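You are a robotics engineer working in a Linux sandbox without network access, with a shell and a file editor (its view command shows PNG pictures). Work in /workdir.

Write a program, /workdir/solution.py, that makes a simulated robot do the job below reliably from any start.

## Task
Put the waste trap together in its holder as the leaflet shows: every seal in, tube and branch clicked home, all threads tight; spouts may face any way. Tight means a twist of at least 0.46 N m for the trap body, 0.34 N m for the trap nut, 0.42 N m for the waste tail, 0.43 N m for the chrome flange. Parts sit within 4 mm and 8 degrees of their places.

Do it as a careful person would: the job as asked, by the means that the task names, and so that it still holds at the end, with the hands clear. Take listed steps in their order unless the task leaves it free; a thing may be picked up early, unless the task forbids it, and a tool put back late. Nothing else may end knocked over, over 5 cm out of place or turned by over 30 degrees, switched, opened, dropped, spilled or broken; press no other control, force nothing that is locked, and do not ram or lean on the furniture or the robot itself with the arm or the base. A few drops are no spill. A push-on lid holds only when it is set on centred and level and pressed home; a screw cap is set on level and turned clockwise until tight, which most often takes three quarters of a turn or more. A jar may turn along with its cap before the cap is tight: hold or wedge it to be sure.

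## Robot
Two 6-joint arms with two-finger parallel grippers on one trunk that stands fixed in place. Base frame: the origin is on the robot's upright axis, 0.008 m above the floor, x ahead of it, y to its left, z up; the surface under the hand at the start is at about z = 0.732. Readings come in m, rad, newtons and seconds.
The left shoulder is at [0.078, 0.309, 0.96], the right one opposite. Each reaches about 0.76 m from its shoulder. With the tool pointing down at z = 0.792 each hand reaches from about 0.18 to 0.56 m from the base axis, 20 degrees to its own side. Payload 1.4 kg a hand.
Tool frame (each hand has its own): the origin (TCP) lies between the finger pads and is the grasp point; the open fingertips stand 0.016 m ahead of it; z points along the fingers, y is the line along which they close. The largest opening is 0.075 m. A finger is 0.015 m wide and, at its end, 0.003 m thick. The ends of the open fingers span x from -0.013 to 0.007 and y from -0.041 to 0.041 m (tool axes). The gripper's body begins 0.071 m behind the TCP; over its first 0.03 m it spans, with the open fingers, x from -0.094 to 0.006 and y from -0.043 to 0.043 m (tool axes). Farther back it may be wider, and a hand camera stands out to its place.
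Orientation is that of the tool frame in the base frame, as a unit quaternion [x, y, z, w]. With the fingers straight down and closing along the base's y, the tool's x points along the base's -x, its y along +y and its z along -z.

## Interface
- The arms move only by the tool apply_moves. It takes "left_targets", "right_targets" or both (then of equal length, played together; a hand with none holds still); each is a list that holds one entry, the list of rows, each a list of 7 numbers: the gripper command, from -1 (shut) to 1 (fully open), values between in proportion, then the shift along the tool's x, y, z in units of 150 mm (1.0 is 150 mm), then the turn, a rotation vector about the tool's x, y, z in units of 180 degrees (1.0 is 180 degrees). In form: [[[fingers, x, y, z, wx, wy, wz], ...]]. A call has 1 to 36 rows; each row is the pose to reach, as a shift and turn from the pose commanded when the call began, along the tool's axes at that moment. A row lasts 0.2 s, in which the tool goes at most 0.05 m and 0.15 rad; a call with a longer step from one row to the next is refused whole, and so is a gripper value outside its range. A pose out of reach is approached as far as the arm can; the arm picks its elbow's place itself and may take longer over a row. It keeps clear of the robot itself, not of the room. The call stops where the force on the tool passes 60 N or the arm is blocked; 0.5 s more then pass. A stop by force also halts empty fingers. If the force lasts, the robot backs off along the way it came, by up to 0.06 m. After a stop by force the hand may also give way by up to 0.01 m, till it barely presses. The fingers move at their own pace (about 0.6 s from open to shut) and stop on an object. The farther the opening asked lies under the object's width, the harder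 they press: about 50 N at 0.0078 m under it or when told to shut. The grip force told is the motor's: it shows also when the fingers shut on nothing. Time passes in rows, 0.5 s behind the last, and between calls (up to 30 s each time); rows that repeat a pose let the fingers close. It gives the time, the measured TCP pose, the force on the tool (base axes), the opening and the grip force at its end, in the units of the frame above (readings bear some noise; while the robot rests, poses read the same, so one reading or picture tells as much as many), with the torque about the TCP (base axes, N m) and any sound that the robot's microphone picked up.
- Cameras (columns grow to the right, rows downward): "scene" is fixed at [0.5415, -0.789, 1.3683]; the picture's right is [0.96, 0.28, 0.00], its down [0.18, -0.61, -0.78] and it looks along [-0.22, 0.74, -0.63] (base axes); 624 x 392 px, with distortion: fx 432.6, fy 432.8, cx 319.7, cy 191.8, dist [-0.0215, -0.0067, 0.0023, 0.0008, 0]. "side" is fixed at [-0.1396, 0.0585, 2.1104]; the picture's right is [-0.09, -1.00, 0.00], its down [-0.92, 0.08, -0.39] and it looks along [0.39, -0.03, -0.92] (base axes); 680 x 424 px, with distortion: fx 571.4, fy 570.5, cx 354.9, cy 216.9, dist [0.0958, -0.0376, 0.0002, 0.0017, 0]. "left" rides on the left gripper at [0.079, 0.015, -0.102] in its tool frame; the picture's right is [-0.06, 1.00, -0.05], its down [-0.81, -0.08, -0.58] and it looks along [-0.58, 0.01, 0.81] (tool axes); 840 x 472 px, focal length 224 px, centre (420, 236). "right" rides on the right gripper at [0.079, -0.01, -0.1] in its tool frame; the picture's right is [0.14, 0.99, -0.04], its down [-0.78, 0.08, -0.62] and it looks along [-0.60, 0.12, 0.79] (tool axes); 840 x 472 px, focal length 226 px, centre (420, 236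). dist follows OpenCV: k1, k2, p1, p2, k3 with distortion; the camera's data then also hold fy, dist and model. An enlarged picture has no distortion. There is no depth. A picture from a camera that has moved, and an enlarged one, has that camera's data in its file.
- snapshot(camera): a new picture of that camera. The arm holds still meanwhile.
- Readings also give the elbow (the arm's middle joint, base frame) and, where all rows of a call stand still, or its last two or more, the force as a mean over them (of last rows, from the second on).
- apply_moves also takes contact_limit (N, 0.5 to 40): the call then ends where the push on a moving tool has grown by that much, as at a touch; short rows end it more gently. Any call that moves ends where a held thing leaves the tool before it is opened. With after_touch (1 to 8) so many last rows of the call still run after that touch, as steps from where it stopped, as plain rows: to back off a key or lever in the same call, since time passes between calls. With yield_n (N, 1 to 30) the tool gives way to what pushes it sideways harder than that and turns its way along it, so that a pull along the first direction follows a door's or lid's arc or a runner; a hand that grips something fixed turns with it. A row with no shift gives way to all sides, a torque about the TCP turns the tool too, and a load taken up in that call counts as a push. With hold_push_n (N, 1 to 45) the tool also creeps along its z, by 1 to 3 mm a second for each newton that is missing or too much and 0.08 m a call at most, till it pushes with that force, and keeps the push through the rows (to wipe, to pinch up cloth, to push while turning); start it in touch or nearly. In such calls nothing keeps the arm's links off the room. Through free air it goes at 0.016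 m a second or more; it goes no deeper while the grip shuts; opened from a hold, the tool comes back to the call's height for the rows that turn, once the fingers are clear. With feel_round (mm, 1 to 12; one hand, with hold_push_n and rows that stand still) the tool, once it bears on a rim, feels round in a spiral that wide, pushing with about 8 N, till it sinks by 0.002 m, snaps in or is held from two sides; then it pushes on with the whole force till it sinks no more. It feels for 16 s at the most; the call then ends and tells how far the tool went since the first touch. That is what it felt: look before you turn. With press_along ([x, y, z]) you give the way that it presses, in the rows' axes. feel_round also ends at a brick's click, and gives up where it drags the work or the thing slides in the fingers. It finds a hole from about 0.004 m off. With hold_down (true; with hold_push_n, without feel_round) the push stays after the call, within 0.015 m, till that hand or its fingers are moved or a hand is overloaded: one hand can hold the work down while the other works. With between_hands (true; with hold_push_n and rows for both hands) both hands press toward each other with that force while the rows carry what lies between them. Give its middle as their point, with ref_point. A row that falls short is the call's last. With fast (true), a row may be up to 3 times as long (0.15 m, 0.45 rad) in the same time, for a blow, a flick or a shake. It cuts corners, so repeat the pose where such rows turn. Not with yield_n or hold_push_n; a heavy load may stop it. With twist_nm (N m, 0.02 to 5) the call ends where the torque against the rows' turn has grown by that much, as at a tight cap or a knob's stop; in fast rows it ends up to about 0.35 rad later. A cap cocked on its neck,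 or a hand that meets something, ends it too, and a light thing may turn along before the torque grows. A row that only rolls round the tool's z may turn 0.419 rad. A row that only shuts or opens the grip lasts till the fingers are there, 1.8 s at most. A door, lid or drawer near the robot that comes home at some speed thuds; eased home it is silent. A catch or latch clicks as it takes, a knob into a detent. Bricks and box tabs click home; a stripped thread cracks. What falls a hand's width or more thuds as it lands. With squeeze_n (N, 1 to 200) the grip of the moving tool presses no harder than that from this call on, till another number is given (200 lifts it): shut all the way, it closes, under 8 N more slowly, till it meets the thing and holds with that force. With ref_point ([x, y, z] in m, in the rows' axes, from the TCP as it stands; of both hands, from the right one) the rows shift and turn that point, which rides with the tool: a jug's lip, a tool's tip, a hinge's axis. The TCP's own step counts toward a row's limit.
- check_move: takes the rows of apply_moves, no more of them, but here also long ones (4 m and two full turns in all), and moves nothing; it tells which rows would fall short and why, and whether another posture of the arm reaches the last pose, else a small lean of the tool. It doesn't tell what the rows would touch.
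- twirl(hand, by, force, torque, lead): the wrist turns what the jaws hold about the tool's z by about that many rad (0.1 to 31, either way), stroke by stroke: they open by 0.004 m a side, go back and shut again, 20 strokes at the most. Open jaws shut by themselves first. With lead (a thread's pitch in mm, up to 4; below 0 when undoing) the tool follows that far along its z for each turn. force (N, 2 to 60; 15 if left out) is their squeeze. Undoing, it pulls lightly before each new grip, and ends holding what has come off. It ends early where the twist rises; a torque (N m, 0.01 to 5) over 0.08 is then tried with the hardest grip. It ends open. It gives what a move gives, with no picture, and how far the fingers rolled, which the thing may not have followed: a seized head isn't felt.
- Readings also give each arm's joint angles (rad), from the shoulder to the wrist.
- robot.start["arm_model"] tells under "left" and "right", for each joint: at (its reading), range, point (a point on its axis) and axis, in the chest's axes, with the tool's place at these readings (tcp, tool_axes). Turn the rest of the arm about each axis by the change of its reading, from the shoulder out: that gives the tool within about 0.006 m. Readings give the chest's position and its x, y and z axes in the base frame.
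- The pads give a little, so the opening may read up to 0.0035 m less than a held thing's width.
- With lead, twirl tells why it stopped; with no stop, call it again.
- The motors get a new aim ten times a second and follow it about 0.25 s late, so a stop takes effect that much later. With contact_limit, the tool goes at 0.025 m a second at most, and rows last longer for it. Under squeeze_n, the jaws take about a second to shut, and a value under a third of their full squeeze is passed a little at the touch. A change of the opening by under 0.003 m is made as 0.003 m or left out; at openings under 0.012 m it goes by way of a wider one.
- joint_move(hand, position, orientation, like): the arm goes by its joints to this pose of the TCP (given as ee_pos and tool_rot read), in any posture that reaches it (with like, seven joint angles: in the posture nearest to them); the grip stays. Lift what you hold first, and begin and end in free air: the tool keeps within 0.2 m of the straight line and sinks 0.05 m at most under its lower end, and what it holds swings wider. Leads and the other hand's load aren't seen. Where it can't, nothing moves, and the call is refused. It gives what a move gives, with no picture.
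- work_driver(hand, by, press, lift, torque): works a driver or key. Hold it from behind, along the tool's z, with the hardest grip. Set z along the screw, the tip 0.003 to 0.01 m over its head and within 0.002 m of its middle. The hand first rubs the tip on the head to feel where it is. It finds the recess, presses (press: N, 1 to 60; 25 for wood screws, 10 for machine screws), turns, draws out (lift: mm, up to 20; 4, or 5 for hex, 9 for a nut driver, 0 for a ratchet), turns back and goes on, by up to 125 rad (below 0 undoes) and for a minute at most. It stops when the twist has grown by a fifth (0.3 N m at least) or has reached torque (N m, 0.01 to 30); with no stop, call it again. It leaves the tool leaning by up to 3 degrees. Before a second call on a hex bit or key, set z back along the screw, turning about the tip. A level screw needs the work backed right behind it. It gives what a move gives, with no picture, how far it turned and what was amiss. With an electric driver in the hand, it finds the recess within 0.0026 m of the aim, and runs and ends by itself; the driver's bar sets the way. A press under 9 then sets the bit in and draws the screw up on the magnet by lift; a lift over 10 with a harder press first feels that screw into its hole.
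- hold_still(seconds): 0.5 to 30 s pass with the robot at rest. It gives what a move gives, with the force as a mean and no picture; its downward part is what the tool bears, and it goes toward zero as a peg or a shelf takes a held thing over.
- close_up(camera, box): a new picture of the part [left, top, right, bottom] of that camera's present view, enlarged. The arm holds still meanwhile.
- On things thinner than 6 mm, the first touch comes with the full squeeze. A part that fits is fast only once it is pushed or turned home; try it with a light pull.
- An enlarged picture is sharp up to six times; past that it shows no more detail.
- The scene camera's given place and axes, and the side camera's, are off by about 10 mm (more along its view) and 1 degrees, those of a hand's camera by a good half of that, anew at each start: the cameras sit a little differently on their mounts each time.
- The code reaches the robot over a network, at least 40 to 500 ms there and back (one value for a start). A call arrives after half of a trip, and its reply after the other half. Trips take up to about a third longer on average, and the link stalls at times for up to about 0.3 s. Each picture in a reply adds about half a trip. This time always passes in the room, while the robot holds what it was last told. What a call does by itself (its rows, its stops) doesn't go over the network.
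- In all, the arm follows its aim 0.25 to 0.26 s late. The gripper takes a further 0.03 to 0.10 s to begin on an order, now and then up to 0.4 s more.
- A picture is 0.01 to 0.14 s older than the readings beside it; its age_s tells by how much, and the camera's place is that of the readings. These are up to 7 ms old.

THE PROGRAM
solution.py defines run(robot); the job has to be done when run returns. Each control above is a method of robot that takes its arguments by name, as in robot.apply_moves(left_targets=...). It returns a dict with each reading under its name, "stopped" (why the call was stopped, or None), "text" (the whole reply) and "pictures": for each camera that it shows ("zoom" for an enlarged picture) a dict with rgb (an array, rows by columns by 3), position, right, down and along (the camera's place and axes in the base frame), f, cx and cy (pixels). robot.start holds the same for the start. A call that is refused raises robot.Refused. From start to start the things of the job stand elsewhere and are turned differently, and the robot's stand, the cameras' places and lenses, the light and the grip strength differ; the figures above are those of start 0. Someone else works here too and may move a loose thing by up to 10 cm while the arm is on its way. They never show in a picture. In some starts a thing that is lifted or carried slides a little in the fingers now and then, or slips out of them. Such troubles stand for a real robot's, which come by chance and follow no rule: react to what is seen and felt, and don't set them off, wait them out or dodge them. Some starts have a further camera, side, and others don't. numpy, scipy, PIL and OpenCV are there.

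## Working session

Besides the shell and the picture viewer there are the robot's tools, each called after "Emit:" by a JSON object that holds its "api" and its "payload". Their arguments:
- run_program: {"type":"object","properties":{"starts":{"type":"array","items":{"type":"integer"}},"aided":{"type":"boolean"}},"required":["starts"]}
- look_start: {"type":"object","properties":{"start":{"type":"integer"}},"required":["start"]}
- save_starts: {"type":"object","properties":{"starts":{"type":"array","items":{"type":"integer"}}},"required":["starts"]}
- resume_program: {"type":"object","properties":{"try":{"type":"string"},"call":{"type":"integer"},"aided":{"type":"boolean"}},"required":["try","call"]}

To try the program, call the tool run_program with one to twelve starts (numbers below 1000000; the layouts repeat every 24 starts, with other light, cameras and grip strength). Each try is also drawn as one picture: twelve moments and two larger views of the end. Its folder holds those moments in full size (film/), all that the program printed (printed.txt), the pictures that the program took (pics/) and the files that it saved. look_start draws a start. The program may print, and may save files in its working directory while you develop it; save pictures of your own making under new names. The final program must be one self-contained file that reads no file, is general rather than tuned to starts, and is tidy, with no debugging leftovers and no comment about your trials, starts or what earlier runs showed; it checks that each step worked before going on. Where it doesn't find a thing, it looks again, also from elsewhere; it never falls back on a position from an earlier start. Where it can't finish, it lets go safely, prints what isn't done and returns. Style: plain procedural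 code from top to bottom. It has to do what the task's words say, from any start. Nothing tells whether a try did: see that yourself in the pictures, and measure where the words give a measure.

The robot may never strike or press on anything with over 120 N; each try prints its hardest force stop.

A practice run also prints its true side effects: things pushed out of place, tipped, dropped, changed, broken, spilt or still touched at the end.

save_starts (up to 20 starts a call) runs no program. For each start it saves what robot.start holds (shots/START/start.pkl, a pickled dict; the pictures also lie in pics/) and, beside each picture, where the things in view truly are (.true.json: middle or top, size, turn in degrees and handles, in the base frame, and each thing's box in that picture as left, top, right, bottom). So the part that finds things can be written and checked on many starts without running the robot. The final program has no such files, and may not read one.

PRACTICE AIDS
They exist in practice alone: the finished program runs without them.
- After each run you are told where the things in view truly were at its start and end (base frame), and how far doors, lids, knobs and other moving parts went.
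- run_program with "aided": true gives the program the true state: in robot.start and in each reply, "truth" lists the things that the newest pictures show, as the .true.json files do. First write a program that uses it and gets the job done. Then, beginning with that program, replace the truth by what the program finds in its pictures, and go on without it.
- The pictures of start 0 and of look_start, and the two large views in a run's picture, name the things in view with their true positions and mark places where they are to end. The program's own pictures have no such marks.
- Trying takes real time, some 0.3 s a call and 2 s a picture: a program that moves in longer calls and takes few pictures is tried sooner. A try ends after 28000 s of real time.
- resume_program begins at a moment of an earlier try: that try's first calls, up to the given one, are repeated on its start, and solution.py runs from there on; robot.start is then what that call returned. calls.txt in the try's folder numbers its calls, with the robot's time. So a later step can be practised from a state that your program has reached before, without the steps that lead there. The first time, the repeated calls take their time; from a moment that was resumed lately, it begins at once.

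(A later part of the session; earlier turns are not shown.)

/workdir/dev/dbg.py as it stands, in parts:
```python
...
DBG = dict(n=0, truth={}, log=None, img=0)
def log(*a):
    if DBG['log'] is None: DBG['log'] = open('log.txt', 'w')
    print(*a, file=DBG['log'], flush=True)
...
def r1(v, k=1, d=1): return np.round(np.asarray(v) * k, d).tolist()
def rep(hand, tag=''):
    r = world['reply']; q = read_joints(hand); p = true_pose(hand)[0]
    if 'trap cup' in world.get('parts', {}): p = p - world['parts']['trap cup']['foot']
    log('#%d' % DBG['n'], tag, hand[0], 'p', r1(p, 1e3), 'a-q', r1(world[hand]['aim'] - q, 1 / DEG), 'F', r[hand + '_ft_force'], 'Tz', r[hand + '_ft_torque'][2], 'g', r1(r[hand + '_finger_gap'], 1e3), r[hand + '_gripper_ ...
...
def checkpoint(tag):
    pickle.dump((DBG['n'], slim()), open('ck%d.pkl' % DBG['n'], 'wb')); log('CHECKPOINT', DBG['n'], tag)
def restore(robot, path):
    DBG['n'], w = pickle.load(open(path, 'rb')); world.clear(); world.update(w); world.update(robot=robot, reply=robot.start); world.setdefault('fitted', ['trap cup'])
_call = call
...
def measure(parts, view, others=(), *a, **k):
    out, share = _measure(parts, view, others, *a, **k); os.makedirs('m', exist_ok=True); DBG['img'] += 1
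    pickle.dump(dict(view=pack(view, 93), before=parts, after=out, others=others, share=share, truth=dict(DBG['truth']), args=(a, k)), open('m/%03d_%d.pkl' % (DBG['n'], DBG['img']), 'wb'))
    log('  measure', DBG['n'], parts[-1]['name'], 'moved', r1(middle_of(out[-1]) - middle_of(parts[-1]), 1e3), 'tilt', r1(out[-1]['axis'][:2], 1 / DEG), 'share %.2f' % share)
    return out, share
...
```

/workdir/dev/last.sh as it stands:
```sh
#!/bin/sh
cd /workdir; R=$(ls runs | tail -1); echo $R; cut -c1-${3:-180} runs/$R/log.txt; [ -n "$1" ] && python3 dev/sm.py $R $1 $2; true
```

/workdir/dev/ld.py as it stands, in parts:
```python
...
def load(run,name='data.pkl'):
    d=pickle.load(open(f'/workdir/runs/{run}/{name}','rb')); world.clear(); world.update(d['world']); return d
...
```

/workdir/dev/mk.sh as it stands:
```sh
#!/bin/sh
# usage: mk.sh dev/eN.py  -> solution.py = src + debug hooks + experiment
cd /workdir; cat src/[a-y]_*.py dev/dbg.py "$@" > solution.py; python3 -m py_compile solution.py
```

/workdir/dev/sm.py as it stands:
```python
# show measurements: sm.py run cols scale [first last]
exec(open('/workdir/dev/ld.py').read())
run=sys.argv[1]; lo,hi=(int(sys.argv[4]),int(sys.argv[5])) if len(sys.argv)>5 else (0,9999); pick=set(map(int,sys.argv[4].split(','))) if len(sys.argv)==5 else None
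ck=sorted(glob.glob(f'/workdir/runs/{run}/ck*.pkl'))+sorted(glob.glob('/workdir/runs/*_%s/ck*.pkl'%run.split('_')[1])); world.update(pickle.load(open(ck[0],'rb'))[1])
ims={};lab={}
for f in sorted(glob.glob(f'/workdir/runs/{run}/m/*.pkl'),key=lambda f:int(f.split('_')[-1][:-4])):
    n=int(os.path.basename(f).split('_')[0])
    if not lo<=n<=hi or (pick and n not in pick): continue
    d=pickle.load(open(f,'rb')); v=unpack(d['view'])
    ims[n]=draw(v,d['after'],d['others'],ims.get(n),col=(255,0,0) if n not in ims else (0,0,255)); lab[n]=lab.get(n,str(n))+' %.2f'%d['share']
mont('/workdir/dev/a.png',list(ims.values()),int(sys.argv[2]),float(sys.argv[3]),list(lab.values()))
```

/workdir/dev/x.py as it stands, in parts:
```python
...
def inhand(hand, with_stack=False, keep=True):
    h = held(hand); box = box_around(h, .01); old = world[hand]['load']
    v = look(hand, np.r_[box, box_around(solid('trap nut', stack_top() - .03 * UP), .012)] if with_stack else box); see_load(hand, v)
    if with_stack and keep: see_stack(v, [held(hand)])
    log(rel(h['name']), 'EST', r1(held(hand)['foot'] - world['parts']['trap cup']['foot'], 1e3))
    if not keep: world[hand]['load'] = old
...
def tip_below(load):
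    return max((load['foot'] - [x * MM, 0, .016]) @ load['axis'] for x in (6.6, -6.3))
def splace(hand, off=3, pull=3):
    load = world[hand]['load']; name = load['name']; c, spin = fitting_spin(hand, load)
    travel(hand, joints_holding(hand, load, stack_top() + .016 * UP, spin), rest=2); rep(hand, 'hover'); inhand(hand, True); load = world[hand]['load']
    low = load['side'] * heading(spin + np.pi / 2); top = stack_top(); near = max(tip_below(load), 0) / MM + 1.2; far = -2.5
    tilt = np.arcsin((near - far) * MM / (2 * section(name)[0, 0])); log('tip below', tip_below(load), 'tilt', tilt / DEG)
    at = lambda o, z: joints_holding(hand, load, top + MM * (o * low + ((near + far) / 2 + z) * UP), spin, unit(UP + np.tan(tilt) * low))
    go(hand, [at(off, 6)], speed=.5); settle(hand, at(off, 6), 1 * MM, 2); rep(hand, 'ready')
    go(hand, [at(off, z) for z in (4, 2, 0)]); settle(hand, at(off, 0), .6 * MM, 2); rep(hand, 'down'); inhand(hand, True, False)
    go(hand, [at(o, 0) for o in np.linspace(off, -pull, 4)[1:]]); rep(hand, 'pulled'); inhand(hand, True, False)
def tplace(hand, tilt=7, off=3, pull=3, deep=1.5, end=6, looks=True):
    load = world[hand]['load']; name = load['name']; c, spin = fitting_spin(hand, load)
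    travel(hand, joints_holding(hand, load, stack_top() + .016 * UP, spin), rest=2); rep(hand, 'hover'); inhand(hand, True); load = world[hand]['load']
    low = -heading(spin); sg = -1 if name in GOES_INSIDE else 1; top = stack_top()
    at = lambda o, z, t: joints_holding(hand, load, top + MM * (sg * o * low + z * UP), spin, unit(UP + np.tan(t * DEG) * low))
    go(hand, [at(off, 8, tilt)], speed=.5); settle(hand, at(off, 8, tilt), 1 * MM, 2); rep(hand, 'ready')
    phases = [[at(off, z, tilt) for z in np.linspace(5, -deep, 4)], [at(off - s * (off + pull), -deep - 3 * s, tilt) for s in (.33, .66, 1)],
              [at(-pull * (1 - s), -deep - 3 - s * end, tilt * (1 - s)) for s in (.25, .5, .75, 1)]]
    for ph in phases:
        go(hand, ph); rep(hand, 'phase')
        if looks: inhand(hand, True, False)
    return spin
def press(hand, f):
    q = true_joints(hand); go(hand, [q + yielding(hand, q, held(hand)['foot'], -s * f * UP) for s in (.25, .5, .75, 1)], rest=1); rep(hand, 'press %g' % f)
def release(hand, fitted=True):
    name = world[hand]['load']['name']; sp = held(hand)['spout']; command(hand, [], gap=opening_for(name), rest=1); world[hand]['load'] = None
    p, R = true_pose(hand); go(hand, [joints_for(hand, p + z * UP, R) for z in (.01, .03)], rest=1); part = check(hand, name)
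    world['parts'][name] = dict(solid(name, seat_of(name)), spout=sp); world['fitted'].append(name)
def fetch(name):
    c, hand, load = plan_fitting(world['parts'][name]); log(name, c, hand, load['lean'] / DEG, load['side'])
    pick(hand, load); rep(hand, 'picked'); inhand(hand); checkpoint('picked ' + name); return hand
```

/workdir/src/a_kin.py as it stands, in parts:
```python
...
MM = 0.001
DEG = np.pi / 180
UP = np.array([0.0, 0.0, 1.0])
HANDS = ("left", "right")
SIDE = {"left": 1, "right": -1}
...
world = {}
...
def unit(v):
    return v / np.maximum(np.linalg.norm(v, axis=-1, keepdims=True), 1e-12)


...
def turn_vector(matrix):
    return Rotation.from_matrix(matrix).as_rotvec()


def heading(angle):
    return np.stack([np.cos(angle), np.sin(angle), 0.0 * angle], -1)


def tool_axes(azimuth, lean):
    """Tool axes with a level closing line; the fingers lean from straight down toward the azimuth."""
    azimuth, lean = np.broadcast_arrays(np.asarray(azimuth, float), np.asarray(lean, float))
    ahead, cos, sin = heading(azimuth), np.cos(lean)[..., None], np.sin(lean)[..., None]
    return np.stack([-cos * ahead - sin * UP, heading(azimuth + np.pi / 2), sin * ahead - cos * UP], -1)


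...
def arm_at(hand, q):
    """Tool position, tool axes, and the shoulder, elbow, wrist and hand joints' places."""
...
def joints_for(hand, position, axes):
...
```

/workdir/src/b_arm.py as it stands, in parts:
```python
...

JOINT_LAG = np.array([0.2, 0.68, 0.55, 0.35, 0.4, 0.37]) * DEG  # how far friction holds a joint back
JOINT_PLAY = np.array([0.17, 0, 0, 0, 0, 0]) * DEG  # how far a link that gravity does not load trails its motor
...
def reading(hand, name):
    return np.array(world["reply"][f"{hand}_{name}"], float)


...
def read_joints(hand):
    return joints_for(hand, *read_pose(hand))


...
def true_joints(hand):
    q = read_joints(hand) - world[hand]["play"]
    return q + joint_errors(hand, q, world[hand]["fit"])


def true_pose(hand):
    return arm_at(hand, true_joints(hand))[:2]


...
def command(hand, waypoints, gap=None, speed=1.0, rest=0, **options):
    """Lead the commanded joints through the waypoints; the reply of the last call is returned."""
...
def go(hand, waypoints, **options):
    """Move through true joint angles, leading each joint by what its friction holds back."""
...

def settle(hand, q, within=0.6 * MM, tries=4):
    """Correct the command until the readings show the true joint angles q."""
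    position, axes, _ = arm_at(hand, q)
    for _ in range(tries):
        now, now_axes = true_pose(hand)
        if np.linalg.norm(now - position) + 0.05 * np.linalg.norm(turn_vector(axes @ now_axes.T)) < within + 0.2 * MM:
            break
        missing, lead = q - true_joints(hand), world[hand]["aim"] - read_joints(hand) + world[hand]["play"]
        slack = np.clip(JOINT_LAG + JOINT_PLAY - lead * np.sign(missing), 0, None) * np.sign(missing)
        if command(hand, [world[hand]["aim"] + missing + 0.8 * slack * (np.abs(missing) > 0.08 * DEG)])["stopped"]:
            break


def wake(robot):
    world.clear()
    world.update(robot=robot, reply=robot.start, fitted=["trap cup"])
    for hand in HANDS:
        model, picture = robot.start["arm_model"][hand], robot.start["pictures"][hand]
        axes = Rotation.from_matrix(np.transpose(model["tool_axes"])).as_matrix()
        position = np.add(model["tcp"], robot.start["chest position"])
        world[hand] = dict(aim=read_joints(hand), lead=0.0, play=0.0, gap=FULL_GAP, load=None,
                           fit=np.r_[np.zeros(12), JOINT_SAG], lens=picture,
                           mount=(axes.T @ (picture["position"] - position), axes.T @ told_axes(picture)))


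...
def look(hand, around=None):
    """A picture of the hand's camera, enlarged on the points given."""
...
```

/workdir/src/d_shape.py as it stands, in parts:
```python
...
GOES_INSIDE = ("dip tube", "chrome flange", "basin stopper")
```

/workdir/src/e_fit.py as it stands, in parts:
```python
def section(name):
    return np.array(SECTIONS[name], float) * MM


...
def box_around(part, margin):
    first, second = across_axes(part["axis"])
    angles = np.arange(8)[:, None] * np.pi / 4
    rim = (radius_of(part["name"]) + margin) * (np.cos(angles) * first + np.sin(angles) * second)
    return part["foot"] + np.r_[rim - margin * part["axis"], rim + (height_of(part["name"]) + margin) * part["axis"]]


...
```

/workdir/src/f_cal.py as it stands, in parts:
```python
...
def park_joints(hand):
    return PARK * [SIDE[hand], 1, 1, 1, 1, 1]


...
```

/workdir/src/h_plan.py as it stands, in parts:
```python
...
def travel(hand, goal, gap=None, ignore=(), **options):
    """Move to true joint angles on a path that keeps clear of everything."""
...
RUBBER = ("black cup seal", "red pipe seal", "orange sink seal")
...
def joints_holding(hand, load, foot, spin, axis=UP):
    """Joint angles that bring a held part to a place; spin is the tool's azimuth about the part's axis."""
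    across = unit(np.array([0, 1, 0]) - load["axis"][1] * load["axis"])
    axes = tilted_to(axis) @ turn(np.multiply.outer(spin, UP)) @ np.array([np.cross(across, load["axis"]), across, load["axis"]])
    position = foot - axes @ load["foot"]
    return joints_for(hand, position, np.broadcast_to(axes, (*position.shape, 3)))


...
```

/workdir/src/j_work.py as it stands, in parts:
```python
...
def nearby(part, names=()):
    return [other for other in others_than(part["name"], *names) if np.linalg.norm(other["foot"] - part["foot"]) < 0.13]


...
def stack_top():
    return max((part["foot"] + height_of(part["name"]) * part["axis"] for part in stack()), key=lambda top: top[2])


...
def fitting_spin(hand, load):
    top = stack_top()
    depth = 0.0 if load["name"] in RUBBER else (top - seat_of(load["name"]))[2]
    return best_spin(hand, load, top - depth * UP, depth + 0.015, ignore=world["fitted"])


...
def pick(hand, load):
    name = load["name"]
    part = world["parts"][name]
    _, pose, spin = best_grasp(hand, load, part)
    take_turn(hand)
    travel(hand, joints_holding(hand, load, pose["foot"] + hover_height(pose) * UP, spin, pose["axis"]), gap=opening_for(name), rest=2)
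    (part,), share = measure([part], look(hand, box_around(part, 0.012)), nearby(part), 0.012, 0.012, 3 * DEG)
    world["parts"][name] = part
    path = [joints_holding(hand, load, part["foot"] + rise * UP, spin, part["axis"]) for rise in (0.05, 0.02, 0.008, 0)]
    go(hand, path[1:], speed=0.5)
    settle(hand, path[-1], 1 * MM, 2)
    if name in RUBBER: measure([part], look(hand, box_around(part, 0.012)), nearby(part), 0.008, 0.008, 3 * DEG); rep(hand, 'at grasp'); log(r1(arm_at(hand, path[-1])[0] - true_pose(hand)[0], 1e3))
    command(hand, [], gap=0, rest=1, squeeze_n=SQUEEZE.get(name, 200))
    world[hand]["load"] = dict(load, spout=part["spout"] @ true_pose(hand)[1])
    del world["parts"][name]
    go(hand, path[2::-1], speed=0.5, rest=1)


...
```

```bash
cd /workdir && dev/last.sh 4 0.47
```

```text
018_start0
CHECKPOINT 63 survey
black cup seal 0.16812262884925583 right 14.999999999999998 -1
  measure 65 black cup seal moved [-1.7, 2.4, -2.8] tilt [0.5, -0.8] share 0.83
  measure 69 black cup seal moved [-1.2, 1.1, 0.8] tilt [0.5, -0.9] share 0.84
#69 at grasp r p [-134.2, 150.7, 19.2] a-q [-0.4, -0.7, -0.8, 0.5, 0.4, -0.4] F [1.8, 2.6, -0.2] Tz -0.03 g 15.1 0.0  
[1.6, 1.7, 4.0]
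#71 picked r p [-132.9, 149.7, 68.0] a-q [0.1, -1.0, -1.2, 0.7, -0.2, 0.1] F [0.3, -0.3, 0.1] Tz -0.01 g 4.1 50.0  
  measure 72 black cup seal moved [-0.6, 1.5, 5.5] tilt [0.5, -0.9] share 0.86
black cup seal TRUE [-106.0, 144.0, 57.0] yaw -99.0 tilt 0 EST [-106.2, 146.5, 57.4]
CHECKPOINT 72 picked black cup seal
#73 hover r p [-18.6, 15.9, 73.3] a-q [0.1, -0.4, -0.4, 0.3, -0.3, 0.5] F [0.4, 0.0, -0.4] Tz 0.08 g 4.1 49.8  
  measure 74 black cup seal moved [0.1, 0.0, -0.1] tilt [0.1, 0.3] share 0.76
  measure 74 trap cup moved [-1.1, 1.2, -2.6] tilt [0.3, -0.3] share 0.63
black cup seal TRUE [0.0, -5.0, 64.0] yaw -140.0 tilt 1 EST [0.8, -5.2, 65.6]
tip below 0.006787192552301527 tilt 11.635029704692045
#75 ready r p [-14.6, 15.0, 76.4] a-q [-0.2, 0.6, -0.4, 0.2, 0.5, -0.4] F [-2.1, -1.9, -0.8] Tz 0.01 g 4.1 49.8  
#77 down r p [-15.0, 15.2, 69.8] a-q [-0.2, 0.7, -0.2, 0.1, 0.4, -0.4] F [-0.9, -0.6, 1.0] Tz 0.0 g 4.1 50.2  
  measure 78 black cup seal moved [-0.0, -0.0, 0.0] tilt [6.9, -9.3] share 0.77
black cup seal TRUE [2.0, -4.0, 48.0] yaw -140.0 tilt 11 EST [1.9, -2.4, 54.2]
#79 pulled r p [-16.1, 16.7, 70.5] a-q [0.7, -0.0, 0.1, -0.0, -0.0, 0.4] F [0.7, -1.4, 2.8] Tz 0.04 g 4.1 49.8  
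  measure 80 black cup seal moved [0.0, 0.0, -0.1] tilt [6.5, -9.2] share 0.76
black cup seal TRUE [2.0, -2.0, 49.0] yaw -140.0 tilt 11 EST [0.8, -1.0, 54.9]
  measure 83 black cup seal moved [-0.1, 0.9, 0.2] tilt [-0.6, -1.0] share 0.51
black cup seal TRUE [0.0, -1.0, 34.0] yaw -141.0 tilt 19
CHECKPOINT 83 seal placed
trap body 0.07801682710222878 right 14.999999999999998 0
  measure 85 trap body moved [0.0, 1.1, -2.3] tilt [0.2, -0.2] share 0.69
#90 picked r p [-15.0, -87.4, 116.2] a-q [0.1, -1.3, -0.4, 0.2, -0.1, 0.1] F [-1.0, 0.0, -2.0] Tz 0.01 g 47.8 50.4  
  measure 91 trap body moved [1.4, 0.4, 4.0] tilt [0.6, -0.1] share 0.75
trap body TRUE [-13.8, -86.6, 49.0] yaw -47.0 tilt 1 EST [-12.3, -87.2, 50.9]
CHECKPOINT 91 picked trap body
#92 hover r p [-1.9, -2.0, 132.7] a-q [0.3, -0.2, 0.9, -0.8, 0.2, -0.5] F [-1.1, -1.9, -0.8] Tz -0.01 g 47.8 49.3  
  measure 93 trap body moved [-0.0, 0.0, 0.0] tilt [0.6, 0.2] share 0.67
  measure 93 black cup seal moved [-0.1, -0.5, 1.2] tilt [-0.1, -0.3] share 0.45
trap body TRUE [-1.5, -0.2, 67.0] yaw 1.0 tilt 1 EST [-0.2, 0.6, 66.3]
#96 ready r p [-12.9, -10.1, 124.2] a-q [-0.2, -1.5, 0.6, -0.7, -0.4, -0.1] F [1.1, 1.5, -0.4] Tz 0.02 g 47.5 49.1  
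#97 phase r p [-12.2, -7.5, 117.7] a-q [-0.0, 0.7, 1.0, -0.9, -0.3, -0.1] F [-0.2, -0.1, 1.2] Tz 0.04 g 47.5 49.0  
  measure 98 trap body moved [0.1, 0.1, -0.0] tilt [-6.0, -4.6] share 0.66
trap body TRUE [-7.5, -3.2, 49.0] yaw 1.0 tilt 8 EST [-3.4, -0.1, 53.4]
#99 phase r p [-10.6, -4.4, 117.0] a-q [-0.1, 1.9, -1.4, -0.1, -0.5, -0.1] F [-2.5, -0.9, 3.5] Tz -0.01 g 47.5 48.6  
  measure 100 trap body moved [0.1, 0.1, -0.0] tilt [-5.7, -4.7] share 0.65
trap body TRUE [-6.5, -2.2, 50.0] yaw 1.0 tilt 8 EST [-2.1, 3.3, 52.7]
#101 phase r p [-3.8, -0.6, 118.5] a-q [0.0, 2.2, -0.7, -0.3, -1.0, 0.0] F [-3.0, -1.9, 3.6] Tz 0.01 g 47.5 48.4  
  measure 102 trap body moved [0.1, 0.1, -0.1] tilt [-0.7, -1.6] share 0.66
trap body TRUE [-4.5, 1.8, 55.0] yaw 1.0 tilt 2 EST [-0.9, 3.3, 53.3]
CHECKPOINT 102 body on
#103 press 6 r p [-5.2, -0.3, 117.7] a-q [-0.1, 2.8, 1.4, 1.5, -0.3, -0.0] F [0.4, 0.6, 8.1] Tz 0.0 g 47.5 48.5  
  measure 104 trap body moved [0.2, 0.1, -0.1] tilt [-0.8, -1.7] share 0.69
trap body TRUE [-4.5, 1.8, 55.0] yaw 1.0 tilt 2 EST [-2.3, 3.8, 52.5]
```

View /workdir/dev/a.png

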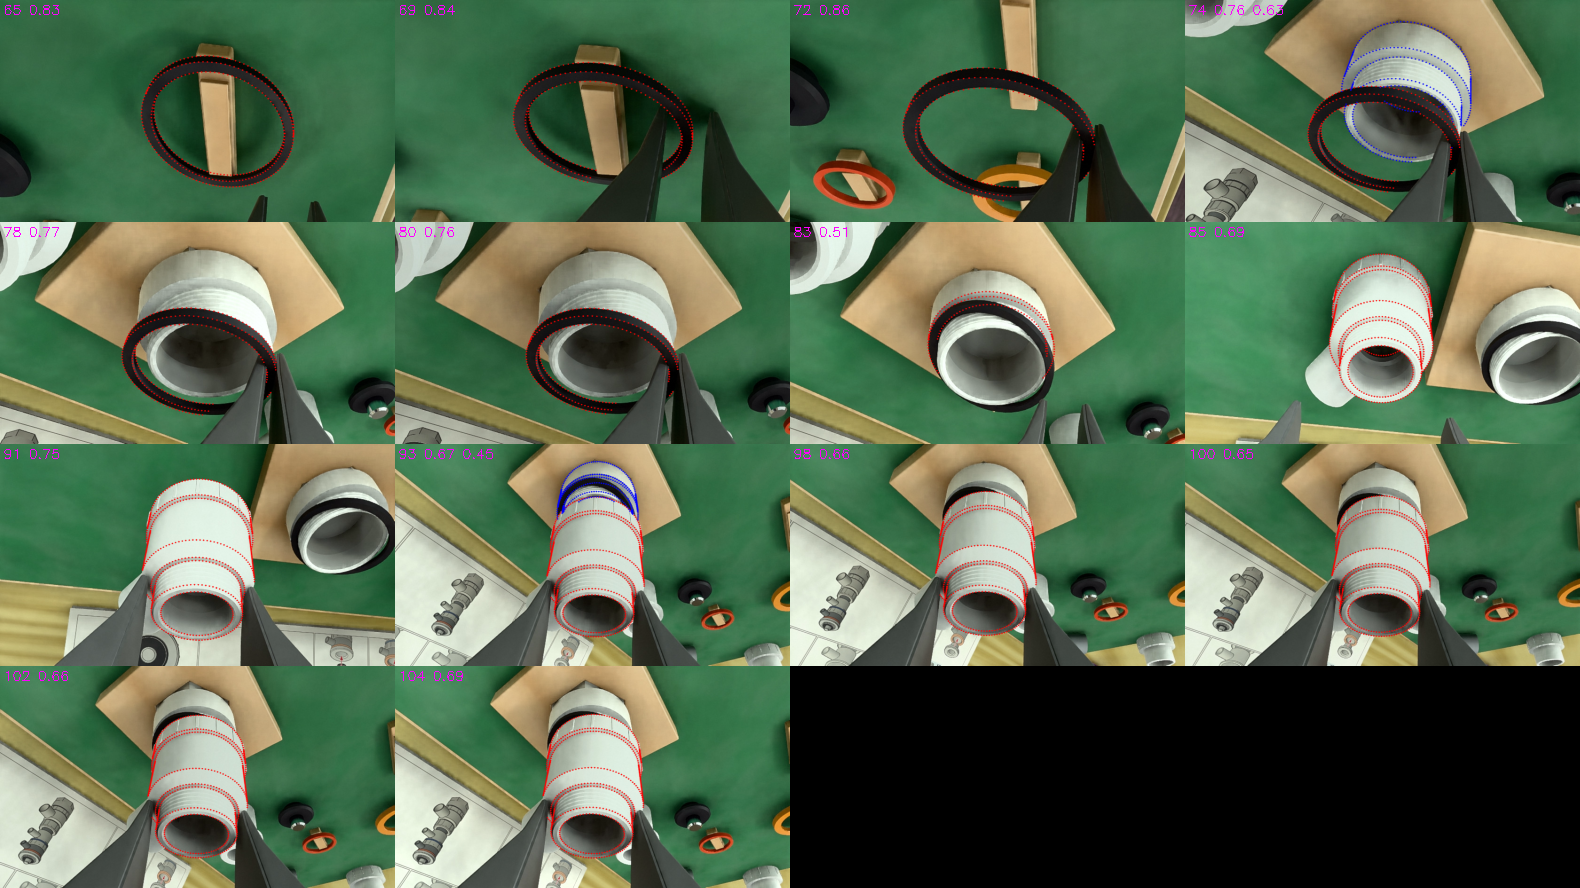

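```bash
cd /workdir && cat > dev/an3.py <<'EOF'
exec(open('/workdir/dev/ld.py').read())
for run in sys.argv[1:]:
    d=load(run,'play.pkl'); hand=d['hand']; R=d['rec']
    a0=world[hand]['aim']-2.5*DEG*np.eye(6)[5]
    L=np.array([(a0+r[1]*DEG*np.eye(6)[r[0]]-r[2])/DEG for r in R]); print(run)
    for j in range(6): print(j,' '.join('%4d'%(100*x) for x in L[15*j:15*j+15,j]),'|',' '.join('%4d'%(100*x) for x in L[15*j+15:15*j+40:3,j]))
EOF
python3 dev/an3.py 017_start0 017_start1 017_start2; sed -n 66,72p runs/017_start0/calls.txt
```

```text
017_start0
0   11  -18  -28   -9  -16  -19  -20  -26   32   26   31   29   32   25   41 |  -16  -12  -16   -9  -18  -12   -9  -19  -10
1  104   11  -37  -86 -103 -103  -86  -97   -5   44   91  106  100  103  124 |  -98  -74  -57  -52  -50  -55  -45  -50  -44
2   59  -32  -56  -69  -91  -56  -90  -83   -6   37   46   -3   23   36   44 |  -85  -45  -28  -40  -44  -35  -39  -20  -30
3   51   26   -7  -22  -37  -56  -46  -28   18   69   81   88   28   43   60 |  -38   -7  -25    0    3   -1   -7   -2   18
4   54   -4  -55  -30  -28  -31  -40  -62   17   20   22   28   19   33   68 |  -41   10    5    1    8
5   51  -40  -52  -58  -55  -70  -53  -51   20   50   32   34   25   49   41 | 
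017_start1
0    4  -44  -36  -39  -26  -28  -30   -5   49   36   38   25   28   31   37 |  -29  -31  -12  -10  -16  -23  -15  -14  -15
1  203   94   51    8  -44  -99 -163 -139  -34    9   60  106   89  126  119 | -112  -68  -60  -47  -17   -3  -11  -20   -5
2  -92  -62  -70  -52   64    1  -99  -67   24  -22   11 -101  -87  -80 -140 | -225  -42   -1 -113 -106    2    0    2   17
3  144  -21  -36  -57  -25  -31  -38   15   70   74   78   90   97   48   39 |   -1   -9   -7  -17   56   66   65   63   23
4   63  -31  -46  -31  -68  -51  -64  -64    5   43   37   15   56   40   50 |  -55  -43  -10  -17   -9
5   33  -42  -50  -59  -54  -39  -49  -19   65   56   63   54   48   60   57 | 
017_start2
0   56  -16  -16  -18  -32  -38  -36  -36   21   18   14   24   27   46   41 |  -25  -21   -5   -5   -5   -2   -7  -10   -4
1   83  -11  -59 -106 -108 -113 -107  -69   23   70   93   88   88   89   83 |  -99  -62  -62  -54  -51  -51  -53  -56  -56
2   34  -61  -67  -49  -65  -45  -43  -67   25   25   35   34    4   57   51 |  -62    6    8    0   -3   -7   -3  -13   -2
3   46  -43  -34  -44  -49  -39  -70   -2   36   29   80   58   32   43   54 |  -36  -20  -12  -13   -9   -4   -6   -8   -8
4   46  -33  -35  -30  -21  -74  -28  -32   54   55   74   81   51   49   31 |  -34  -23   -8  -12   -7
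5   65  -11  -20  -70  -34  -57  -38  -45   32   76   78   59   67   90   47 | 
66 167.7 s apply_moves
67 167.8 s close_up
68 169.0 s apply_moves
69 169.1 s close_up
70 170.3 s apply_moves
71 170.5 s close_up
72 171.7 s apply_moves
```

```bash
cd /workdir && python3 - <<'EOF'
s=open('dev/dbg.py').read().replace("world.setdefault('fitted', ['trap cup'])","[world[h].setdefault(k, 0.0) for h in HANDS for k in ('lead', 'play')]"); open('dev/dbg.py','w').write(s)
EOF
cat > dev/e7.py <<'EOF'
def run(robot):
    wake(robot); rng = np.random.default_rng(1); rec = []
    for hand in HANDS: go(hand, [park_joints(hand)], gap=0.05)
    for hand, x, lean in (('left', .36, 10), ('left', .5, 25), ('right', .5, 25), ('right', .64, 40)):
        at = lambda d: joints_for(hand, np.array([x, .2 * SIDE[hand], .87]) + d, tool_axes(0, lean * DEG))
        F = np.array([.28, 1.0, .55, .45, .42, .5]) * DEG
        def do(tag, path, **k):
            q0 = read_joints(hand); command(hand, path, **k); rec.append((hand, x, tag, q0, world[hand]['aim'].copy(), read_joints(hand), reading(hand, 'ft_force'), reading(hand, 'ft_torque'), reading(hand, 'joint angles')))
        command(hand, [at(.1 * UP), at(0)])
        for k in range(5):
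            for tag, zs in (('fast', (20, 8, 0)), ('mid', (20, 10, 5, 2, 0)), ('slow', (20, 10, 6, 4, 3, 2, 1, 0))):
                do('up', [at(.035 * UP + rng.normal(0, .002, 3))]); do(tag, [at(z * MM * UP) for z in zs])
        for k in range(12):
            q = at(rng.normal(0, .003, 3))
            for i in range(3):
                m = q - read_joints(hand); big = np.abs(m) > .1 * DEG
                do('s%d' % i, [read_joints(hand) + (m + F * np.sign(m)) * big]); rec[-1] += (q,)
        for k in range(8): do('same', [], rest=1)
        command(hand, [at(.1 * UP), park_joints(hand)])
    pickle.dump(rec, open('fr.pkl', 'wb'))
EOF
dev/mk.sh dev/e7.py
cat > dev/an3.py <<'EOF'
exec(open('/workdir/dev/ld.py').read())
for run in sys.argv[1:]:
    rec=pickle.load(open(f'runs/{run}/fr.pkl','rb')); print(run)
    f=lambda v,k=100/DEG:' '.join('%4d'%x for x in np.round(v*k))
    for key in dict.fromkeys(r[:2] for r in rec):
        R=[r for r in rec if r[:2]==key]; h=key[0]; print(key)
        for tag in ('up','fast','slow'):
            L=np.array([r[4]-r[5] for r in R if r[2]==tag]); P=np.array([arm_at(h,r[5])[0]-arm_at(h,r[4])[0] for r in R if r[2]==tag]); print('  %-5s'%tag,f(L.mean(0)[1:4]),'sd',f(L.std(0)[1:4]),'p',f(P.mean(0),1e4),'sd',f(P.std(0),1e4))
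        print('  settle rms',*[f(np.sqrt(np.mean([(arm_at(h,r[5])[0]-arm_at(h,r[9])[0])**2 for r in R if r[2]==t],0)),1e4)+' |' for t in ('s0','s1','s2')],'same',f(np.std([r[5]-r[3] for r in R if r[2]=='same'],0)))
EOF
```

```text
(no output)
```

Emit:
{"api": "run_program", "payload": {"starts": [1], "aided": true}}

```text
start 1: the program ran to its end; ended at 326 s after 306 calls; force stops 0; side effects: none; picture: runs/019_start1/film.png
truly, at the start (base frame, m): black cup seal middle [0.468, 0.067, 0.757], turned -88.0 degrees; red pipe seal middle [0.575, 0.152, 0.757], turned -90.0 degrees; yellow slip ring middle [0.414, -0.285, 0.757], turned 69.0 degrees; blue washer middle [0.5, -0.389, 0.757], turned 98.0 degrees; overflow collar middle [0.577, -0.43, 0.757], turned -177.0 degrees; orange sink seal middle [0.478, 0.164, 0.758], turned -114.0 degrees; basin stopper middle [0.664, 0.26, 0.761], turned -2.0 degrees; trap body middle [0.398, 0.0, 0.779], turned 30.0 degrees; dip tube middle [0.725, 0.091, 0.763], turned -132.0 degrees; trap nut middle [0.577, -0.224, 0.759], turned -39.0 degrees; hose branch middle [0.406, -0.149, 0.775], turned -70.0 degrees; waste tail middle [0.546, 0.283, 0.768], turned -39.0 degrees; chrome flange middle [0.342, -0.351, 0.761], turned -30.0 degrees; green work board middle [0.535, -0.071, 0.749], turned -98.0 degrees; trap cup middle [0.577, -0.078, 0.773], turned -98.0 degrees
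truly, at the end (base frame, m): black cup seal middle [0.468, 0.067, 0.757], turned -88.0 degrees; red pipe seal middle [0.575, 0.152, 0.757], turned -90.0 degrees; yellow slip ring middle [0.414, -0.285, 0.757], turned 69.0 degrees; blue washer middle [0.5, -0.389, 0.757], turned 98.0 degrees; overflow collar middle [0.577, -0.43, 0.757], turned -177.0 degrees; orange sink seal middle [0.478, 0.164, 0.758], turned -114.0 degrees; basin stopper middle [0.664, 0.26, 0.761], turned -2.0 degrees; trap body middle [0.398, 0.0, 0.779], turned 30.0 degrees; dip tube middle [0.725, 0.091, 0.763], turned -132.0 degrees; trap nut middle [0.577, -0.224, 0.759], turned -39.0 degrees; hose branch middle [0.406, -0.149, 0.775], turned -70.0 degrees; waste tail middle [0.546, 0.283, 0.768], turned -39.0 degrees; chrome flange middle [0.342, -0.351, 0.761], turned -30.0 degrees
```

```bash
cd /workdir && python3 dev/an3.py 019_start1
```

```text
019_start1
('left', 0.36)
  up     -70  -95   54 sd   22   35   24 p  -37    6  -75 sd   11   12   13
  fast    61   23  -21 sd   13    9   20 p   11  -11   41 sd    5    4    9
  slow    57   34  -38 sd   11   16   14 p   10  -12   44 sd    4    8    4
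  settle rms   10    8   19 |    9   10   11 |    7    7    8 | same    1    0    0    0    0    1
('left', 0.5)
  up     -92 -101   40 sd   30   39   22 p  -45    3 -119 sd   15   12   21
  fast    59   74  -54 sd   12   24   16 p   25  -12   77 sd    6    8   11
  slow    66   59  -56 sd   12   20   16 p   17  -11   75 sd    4    6    5
  settle rms   15    7   24 |   10    9   17 |   12   10   15 | same    1    3    4    5    1    1
('right', 0.5)
  up     -99 -104   40 sd   44   40   26 p  -47   -5 -125 sd   12   12   24
  fast    79   51  -47 sd   15   25   21 p   17   18   81 sd    8    3   15
  slow    68   49  -42 sd    7   14   14 p   17   15   72 sd    1    6    3
  settle rms   18    6   20 |   14    4   17 |    9    9   11 | same    5    0    1    1    1    1
('right', 0.64)
  up     -75  -94   43 sd   59   37   25 p  -31    0 -126 sd   12   13   59
  fast    43   58  -40 sd   19   23   21 p   16   13   71 sd    7    4   17
  slow    44   52  -51 sd   12   37   27 p   10   10   66 sd    7    4   24
  settle rms   16   13   28 |   17   14   26 |   12    9   21 | same    3    2   14    9    2    2
```

```bash
cd /workdir && cat > dev/e7.py <<'EOF'
def run(robot):
    wake(robot); rng = np.random.default_rng(1); rec = []
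    for hand in HANDS: go(hand, [park_joints(hand)], gap=0.05)
    for hand, x, lean in (('left', .38, 10), ('right', .5, 25), ('right', .62, 40)):
        at = lambda d: joints_for(hand, np.array([x, .2 * SIDE[hand], .87]) + d, tool_axes(0, lean * DEG))
        F = np.array([.25, .8, .65, .45, .42, .5]) * DEG; S = np.array([1, 1, 1, -1, 1, 1])
        def do(tag, path, q, **k):
            q0 = read_joints(hand); command(hand, path, **k); rec.append((hand, x, tag, q0, world[hand]['aim'].copy(), read_joints(hand), q))
        command(hand, [at(.1 * UP), at(0)])
        for k in range(10):
            q = at(rng.normal(0, .004, 3))
            for i in range(3):
                now = read_joints(hand); m = q - now; big = np.abs(m) > .1 * DEG
                do('A%d' % i, [now + (m * s + F * np.sign(m) * (.5 + .5 * s)) * big for s in (0, .4, .65, .85, .95, 1)], q)
            q = at(rng.normal(0, .004, 3)); aim = q + F * S
            for i in range(3):
                do('B%d' % i, [aim - s * S * (2 * F + .5 * DEG) for s in (1, 1, .5, .3, .2, .12, .06, .02, 0)], q); aim = aim + q - read_joints(hand)
            d = rng.normal(0, .004, 3); q = at(d); command(hand, [at(d + .03 * UP)]); lead = F * np.clip((q - at(d + .02 * UP)) / (.5 * DEG), -1, 1)
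            do('C0', [at(d + z * MM * UP) + lead for z in (20, 12, 9, 7, 6)], at(d + .006 * UP))
            for i, z in ((1, 2.5), (2, 0)):
                q = at(d + z * MM * UP); a = world[hand]['aim']; m = q - read_joints(hand); do('C%d' % i, [a + s * m for s in (.4, .7, .9, 1)], q)
        q = at(0); a = world[hand]['aim']
        for k in range(1, 20): do('T', [a + at(-.0005 * k * UP) - q], q)
        command(hand, [at(.1 * UP), park_joints(hand)])
    pickle.dump(rec, open('fr.pkl', 'wb'))
EOF
dev/mk.sh dev/e7.py
cat > dev/an3.py <<'EOF'
exec(open('/workdir/dev/ld.py').read())
for run in sys.argv[1:]:
    rec=pickle.load(open(f'runs/{run}/fr.pkl','rb')); print(run)
    f=lambda v,k=100/DEG:' '.join('%3d'%x for x in np.round(v*k))
    for key in dict.fromkeys(r[:2] for r in rec):
        R=[r for r in rec if r[:2]==key]; h=key[0]; print(key)
        for m in 'ABC': print(' ',m,*[f(np.sqrt(np.mean([(arm_at(h,r[5])[0]-arm_at(h,r[6])[0])**2 for r in R if r[2]==m+t],0)),1e4)+' |' for t in '012'])
        print('  T dz',f(np.array([(arm_at(h,r[5])[0]-arm_at(h,r[3])[0])[2] for r in R if r[2]=='T']),1e4))
EOF
```

```text
(no output)
```

Emit:
{"api": "run_program", "payload": {"starts": [0], "aided": true}}

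```text
start 0: the program ran to its end; ended at 629 s after 365 calls; force stops 0; side effects: none; picture: runs/020_start0/film.png
truly, at the start (base frame, m): black cup seal middle [0.354, 0.116, 0.753], turned -95.0 degrees; red pipe seal middle [0.469, 0.196, 0.753], turned -106.0 degrees; yellow slip ring middle [0.292, -0.231, 0.753], turned -83.0 degrees; blue washer middle [0.368, -0.338, 0.753], turned 91.0 degrees; overflow collar middle [0.471, -0.38, 0.753], turned -71.0 degrees; orange sink seal middle [0.379, 0.215, 0.754], turned -108.0 degrees; basin stopper middle [0.462, 0.126, 0.757], turned 157.0 degrees; trap body middle [0.453, -0.124, 0.775], turned -47.0 degrees; dip tube middle [0.563, 0.231, 0.759], turned -1.0 degrees; trap nut middle [0.309, -0.168, 0.755], turned -14.0 degrees; hose branch middle [0.526, 0.086, 0.771], turned -9.0 degrees; waste tail middle [0.463, 0.345, 0.764], turned -130.0 degrees; chrome flange middle [0.352, -0.079, 0.757], turned 10.0 degrees; trap cup middle [0.459, -0.029, 0.769], turned -101.0 degrees; green work board middle [0.417, -0.021, 0.745], turned -101.0 degrees; numbered head middle [0.643, 0.528, 0.841], turned -101.0 degrees
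truly, at the end (base frame, m): black cup seal middle [0.354, 0.116, 0.753], turned -95.0 degrees; red pipe seal middle [0.469, 0.196, 0.753], turned -106.0 degrees; yellow slip ring middle [0.292, -0.231, 0.753], turned -83.0 degrees; blue washer middle [0.368, -0.338, 0.753], turned 91.0 degrees; overflow collar middle [0.471, -0.38, 0.753], turned -71.0 degrees; orange sink seal middle [0.379, 0.215, 0.754], turned -108.0 degrees; basin stopper middle [0.462, 0.126, 0.757], turned 157.0 degrees; trap body middle [0.453, -0.124, 0.775], turned -47.0 degrees; dip tube middle [0.563, 0.231, 0.759], turned -1.0 degrees; trap nut middle [0.309, -0.168, 0.755], turned -14.0 degrees; hose branch middle [0.526, 0.086, 0.771], turned -9.0 degrees; waste tail middle [0.463, 0.345, 0.764], turned -130.0 degrees; chrome flange middle [0.352, -0.079, 0.757], turned 10.0 degrees
```

```bash
cd /workdir && python3 dev/an3.py 020_start0
```

```text
020_start0
('left', 0.38)
  A   9   9  11 |  15   7  10 |  15   9  10 |
  B  22   9  29 |  10  11  11 |  10   8   9 |
  C  21  10  20 |  14   4  14 |   9   4   9 |
  T dz   0  -5   0  -2  -3   0  -8  -6  -4  -1  -5   1   0 -14 -10  -8   0   0   0
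('right', 0.5)
  A  12   8  20 |  12   9  17 |  13   7  16 |
  B  15  10  21 |   7   6   9 |   8   9  10 |
  C  14   8  12 |  18   6  25 |  12   5  15 |
  T dz -15   0  -5   0  -5 -18  -7  -1  -6   0  -9 -11 -12   0   2   0  -5 -13  -5
('right', 0.62)
  A  12   8  29 |   9  13  26 |  17   8  36 |
  B  10  14  27 |  13   9  25 |  15  10  33 |
  C   8  14  32 |  11   5  25 |  11   8  21 |
  T dz   0 -28   0   0 -15   5   2  -1   0   5   0   2   0  -3   0   1 -12 -13   0
```

```bash
cd /workdir && python3 - <<'EOF'
s=open('src/b_arm.py').read()
s=s[:s.index('def settle')]+'''def settle(hand, q, within=1.3 * MM, tries=5):
    """Correct the command until the readings show the true joint angles q."""
    position, axes, _ = arm_at(hand, q)
    for _ in range(tries):
        now, now_axes = true_pose(hand)
        if np.linalg.norm(now - position) < within and np.linalg.norm(turn_vector(axes @ now_axes.T)) < 1.2 * DEG:
            break
        missing, lead = q - true_joints(hand), world[hand]["aim"] - read_joints(hand) + world[hand]["play"]
        slack = np.clip(1.1 * JOINT_LAG + JOINT_PLAY - lead * np.sign(missing), 0, None) * np.sign(missing)
        start = world[hand]["aim"] + slack * np.clip(np.abs(missing) / (0.12 * DEG), 0, 1)
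        if command(hand, [start + share * missing for share in (0.2, 0.6, 0.8)])["stopped"]:
            break


'''+s[s.index('def wake'):]
s=s.replace('[0.2, 0.68, 0.55, 0.35, 0.4, 0.37]','[0.22, 0.72, 0.58, 0.42, 0.4, 0.42]')
open('src/b_arm.py','w').write(s)
s=open('src/j_work.py').read()
s=s.replace('''for rise in (0.05, 0.02, 0.008, 0)]
    go(hand, path[1:], speed=0.5)
    settle(hand, path[-1], 1 * MM, 2)
''','''for rise in (0.05, 0.02, 0.008, 0.004, 0.002, 0.001, 0)]
    go(hand, path[1:-1], speed=0.5)
    settle(hand, path[-1])
''').replace("    if name in RUBBER: measure([part], look(hand, box_around(part, 0.012)), nearby(part), 0.008, 0.008, 3 * DEG); rep(hand, 'at grasp'); log(r1(arm_at(hand, path[-1])[0] - true_pose(hand)[0], 1e3))\n","")
open('src/j_work.py','w').write(s)
s=open('dev/dbg.py').read()
s+='''_settle = settle
def settle(hand, q, *a, **k):
    n = DBG['n']; e0 = true_pose(hand)[0] - arm_at(hand, q)[0]; r = _settle(hand, q, *a, **k); log('  settle', DBG['n'] - n, r1(e0, 1e3), r1(true_pose(hand)[0] - arm_at(hand, q)[0], 1e3)); return r
'''
open('dev/dbg.py','w').write(s)
s=open('dev/x.py').read()
s=s[:s.index('def splace')]+'''def splace(hand, off=4, pull=3):
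    load = world[hand]['load']; name = load['name']; c, spin = fitting_spin(hand, load)
    travel(hand, joints_holding(hand, load, stack_top() + .016 * UP, spin), rest=2); inhand(hand, True); load = world[hand]['load']
    low = load['side'] * heading(spin + np.pi / 2); top = stack_top(); p = max(tip_below(load), 0) / MM; log('tip below', p)
    def at(o, near, far):
        tilt = np.arcsin((near - far) * MM / (2 * section(name)[0, 0]))
        return joints_holding(hand, load, top + MM * (o * low + (near + far) / 2 * UP), spin, unit(UP + np.tan(tilt) * low))
    go(hand, [at(off, p + 12, 4), at(off, p + 11, 3)], speed=.5); settle(hand, at(off, p + 11, 3))
    go(hand, [at(off, p + 4 + z, -4 + z) for z in (4, 2, 1, 0)] + [at(o, p + 4, -4) for o in np.linspace(off, -pull, 5)[1:]]); rep(hand, 'pulled'); inhand(hand, True, False)
    go(hand, [at(-pull, p + z, -4) for z in (2, 1, 0)]); rep(hand, 'down'); inhand(hand, True, False)
def tplace(hand, tilt=9, off=4, pull=4, deep=1, end=5, looks=True):
    load = world[hand]['load']; name = load['name']; c, spin = fitting_spin(hand, load)
    travel(hand, joints_holding(hand, load, stack_top() + .016 * UP, spin), rest=2); inhand(hand, True); load = world[hand]['load']
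    low = -heading(spin); sg = -1 if name in GOES_INSIDE else 1; top = stack_top()
    at = lambda o, z, t: joints_holding(hand, load, top + MM * (sg * o * low + z * UP), spin, unit(UP + np.tan(t * DEG) * low))
    go(hand, [at(off, 10, tilt), at(off, 8, tilt)], speed=.5); settle(hand, at(off, 8, tilt))
'''+s[s.index("    phases = [[at(off, z, tilt) for z in np.linspace(5"):]
open('dev/x.py','w').write(s)
EOF
cat > dev/e6.py <<'EOF'
def run(robot):
    restore(robot, '/workdir/runs/018_start0/ck63.pkl')
    hand = fetch('black cup seal'); splace(hand); release(hand); checkpoint('seal placed')
    hand = fetch('trap body'); spin = tplace(hand); world['spin'] = spin; checkpoint('body on')
    press(hand, 6); inhand(hand, True, False)
EOF
dev/mk.sh dev/x.py dev/e6.py
```

```text
(no output)
```

Emit:
{"api": "resume_program", "payload": {"try": "018_start0", "call": 63, "aided": true}}

```text
start 0: the program ran to its end; ended at 189 s after 46 calls; force stops 0; side effects: st cup tipped; picture: runs/021_start0/film.png
truly, at the start (base frame, m): black cup seal middle [0.354, 0.116, 0.753], turned -95.0 degrees; red pipe seal middle [0.469, 0.196, 0.753], turned -106.0 degrees; yellow slip ring middle [0.292, -0.231, 0.753], turned -83.0 degrees; blue washer middle [0.368, -0.338, 0.753], turned 91.0 degrees; overflow collar middle [0.471, -0.38, 0.753], turned -71.0 degrees; orange sink seal middle [0.379, 0.215, 0.754], turned -108.0 degrees; basin stopper middle [0.462, 0.126, 0.757], turned 157.0 degrees; trap body middle [0.453, -0.124, 0.775], turned -47.0 degrees; dip tube middle [0.563, 0.231, 0.759], turned -1.0 degrees; trap nut middle [0.309, -0.168, 0.755], turned -14.0 degrees; hose branch middle [0.526, 0.086, 0.771], turned -9.0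 degrees; waste tail middle [0.463, 0.345, 0.764], turned -130.0 degrees; chrome flange middle [0.352, -0.079, 0.757], turned 10.0 degrees; trap cup middle [0.459, -0.029, 0.769], turned -101.0 degrees; green work board middle [0.417, -0.021, 0.745], turned -101.0 degrees; numbered head middle [0.643, 0.528, 0.841], turned -101.0 degrees
truly, at the end (base frame, m): black cup seal middle [0.489, -0.104, 0.78], turned -173.0 degrees; red pipe seal middle [0.469, 0.196, 0.753], turned -106.0 degrees; yellow slip ring middle [0.292, -0.231, 0.753], turned -83.0 degrees; blue washer middle [0.368, -0.338, 0.753], turned 91.0 degrees; overflow collar middle [0.471, -0.38, 0.753], turned -71.0 degrees; orange sink seal middle [0.379, 0.215, 0.754], turned -108.0 degrees; basin stopper middle [0.462, 0.126, 0.757], turned 157.0 degrees; trap body middle [0.405, -0.191, 0.775], turned 1.0 degrees; dip tube middle [0.563, 0.231, 0.759], turned 50.0 degrees; trap nut middle [0.309, -0.168, 0.755], turned -14.0 degrees; hose branch middle [0.526, 0.086, 0.771], turned -9.0 degrees; waste tail middle [0.463, 0.345, 0.764], turned -130.0 degrees; chrome flange middle [0.352, -0.079, 0.757], turned 10.0 degrees; green work board middle [0.417, -0.021, 0.745], turned -101.0 degrees; trap cup middle [0.482, -0.127, 0.773], turned -106.0 degrees; leaflet middle [0.711, -0.079, 0.865], turned -100.0 degrees
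```

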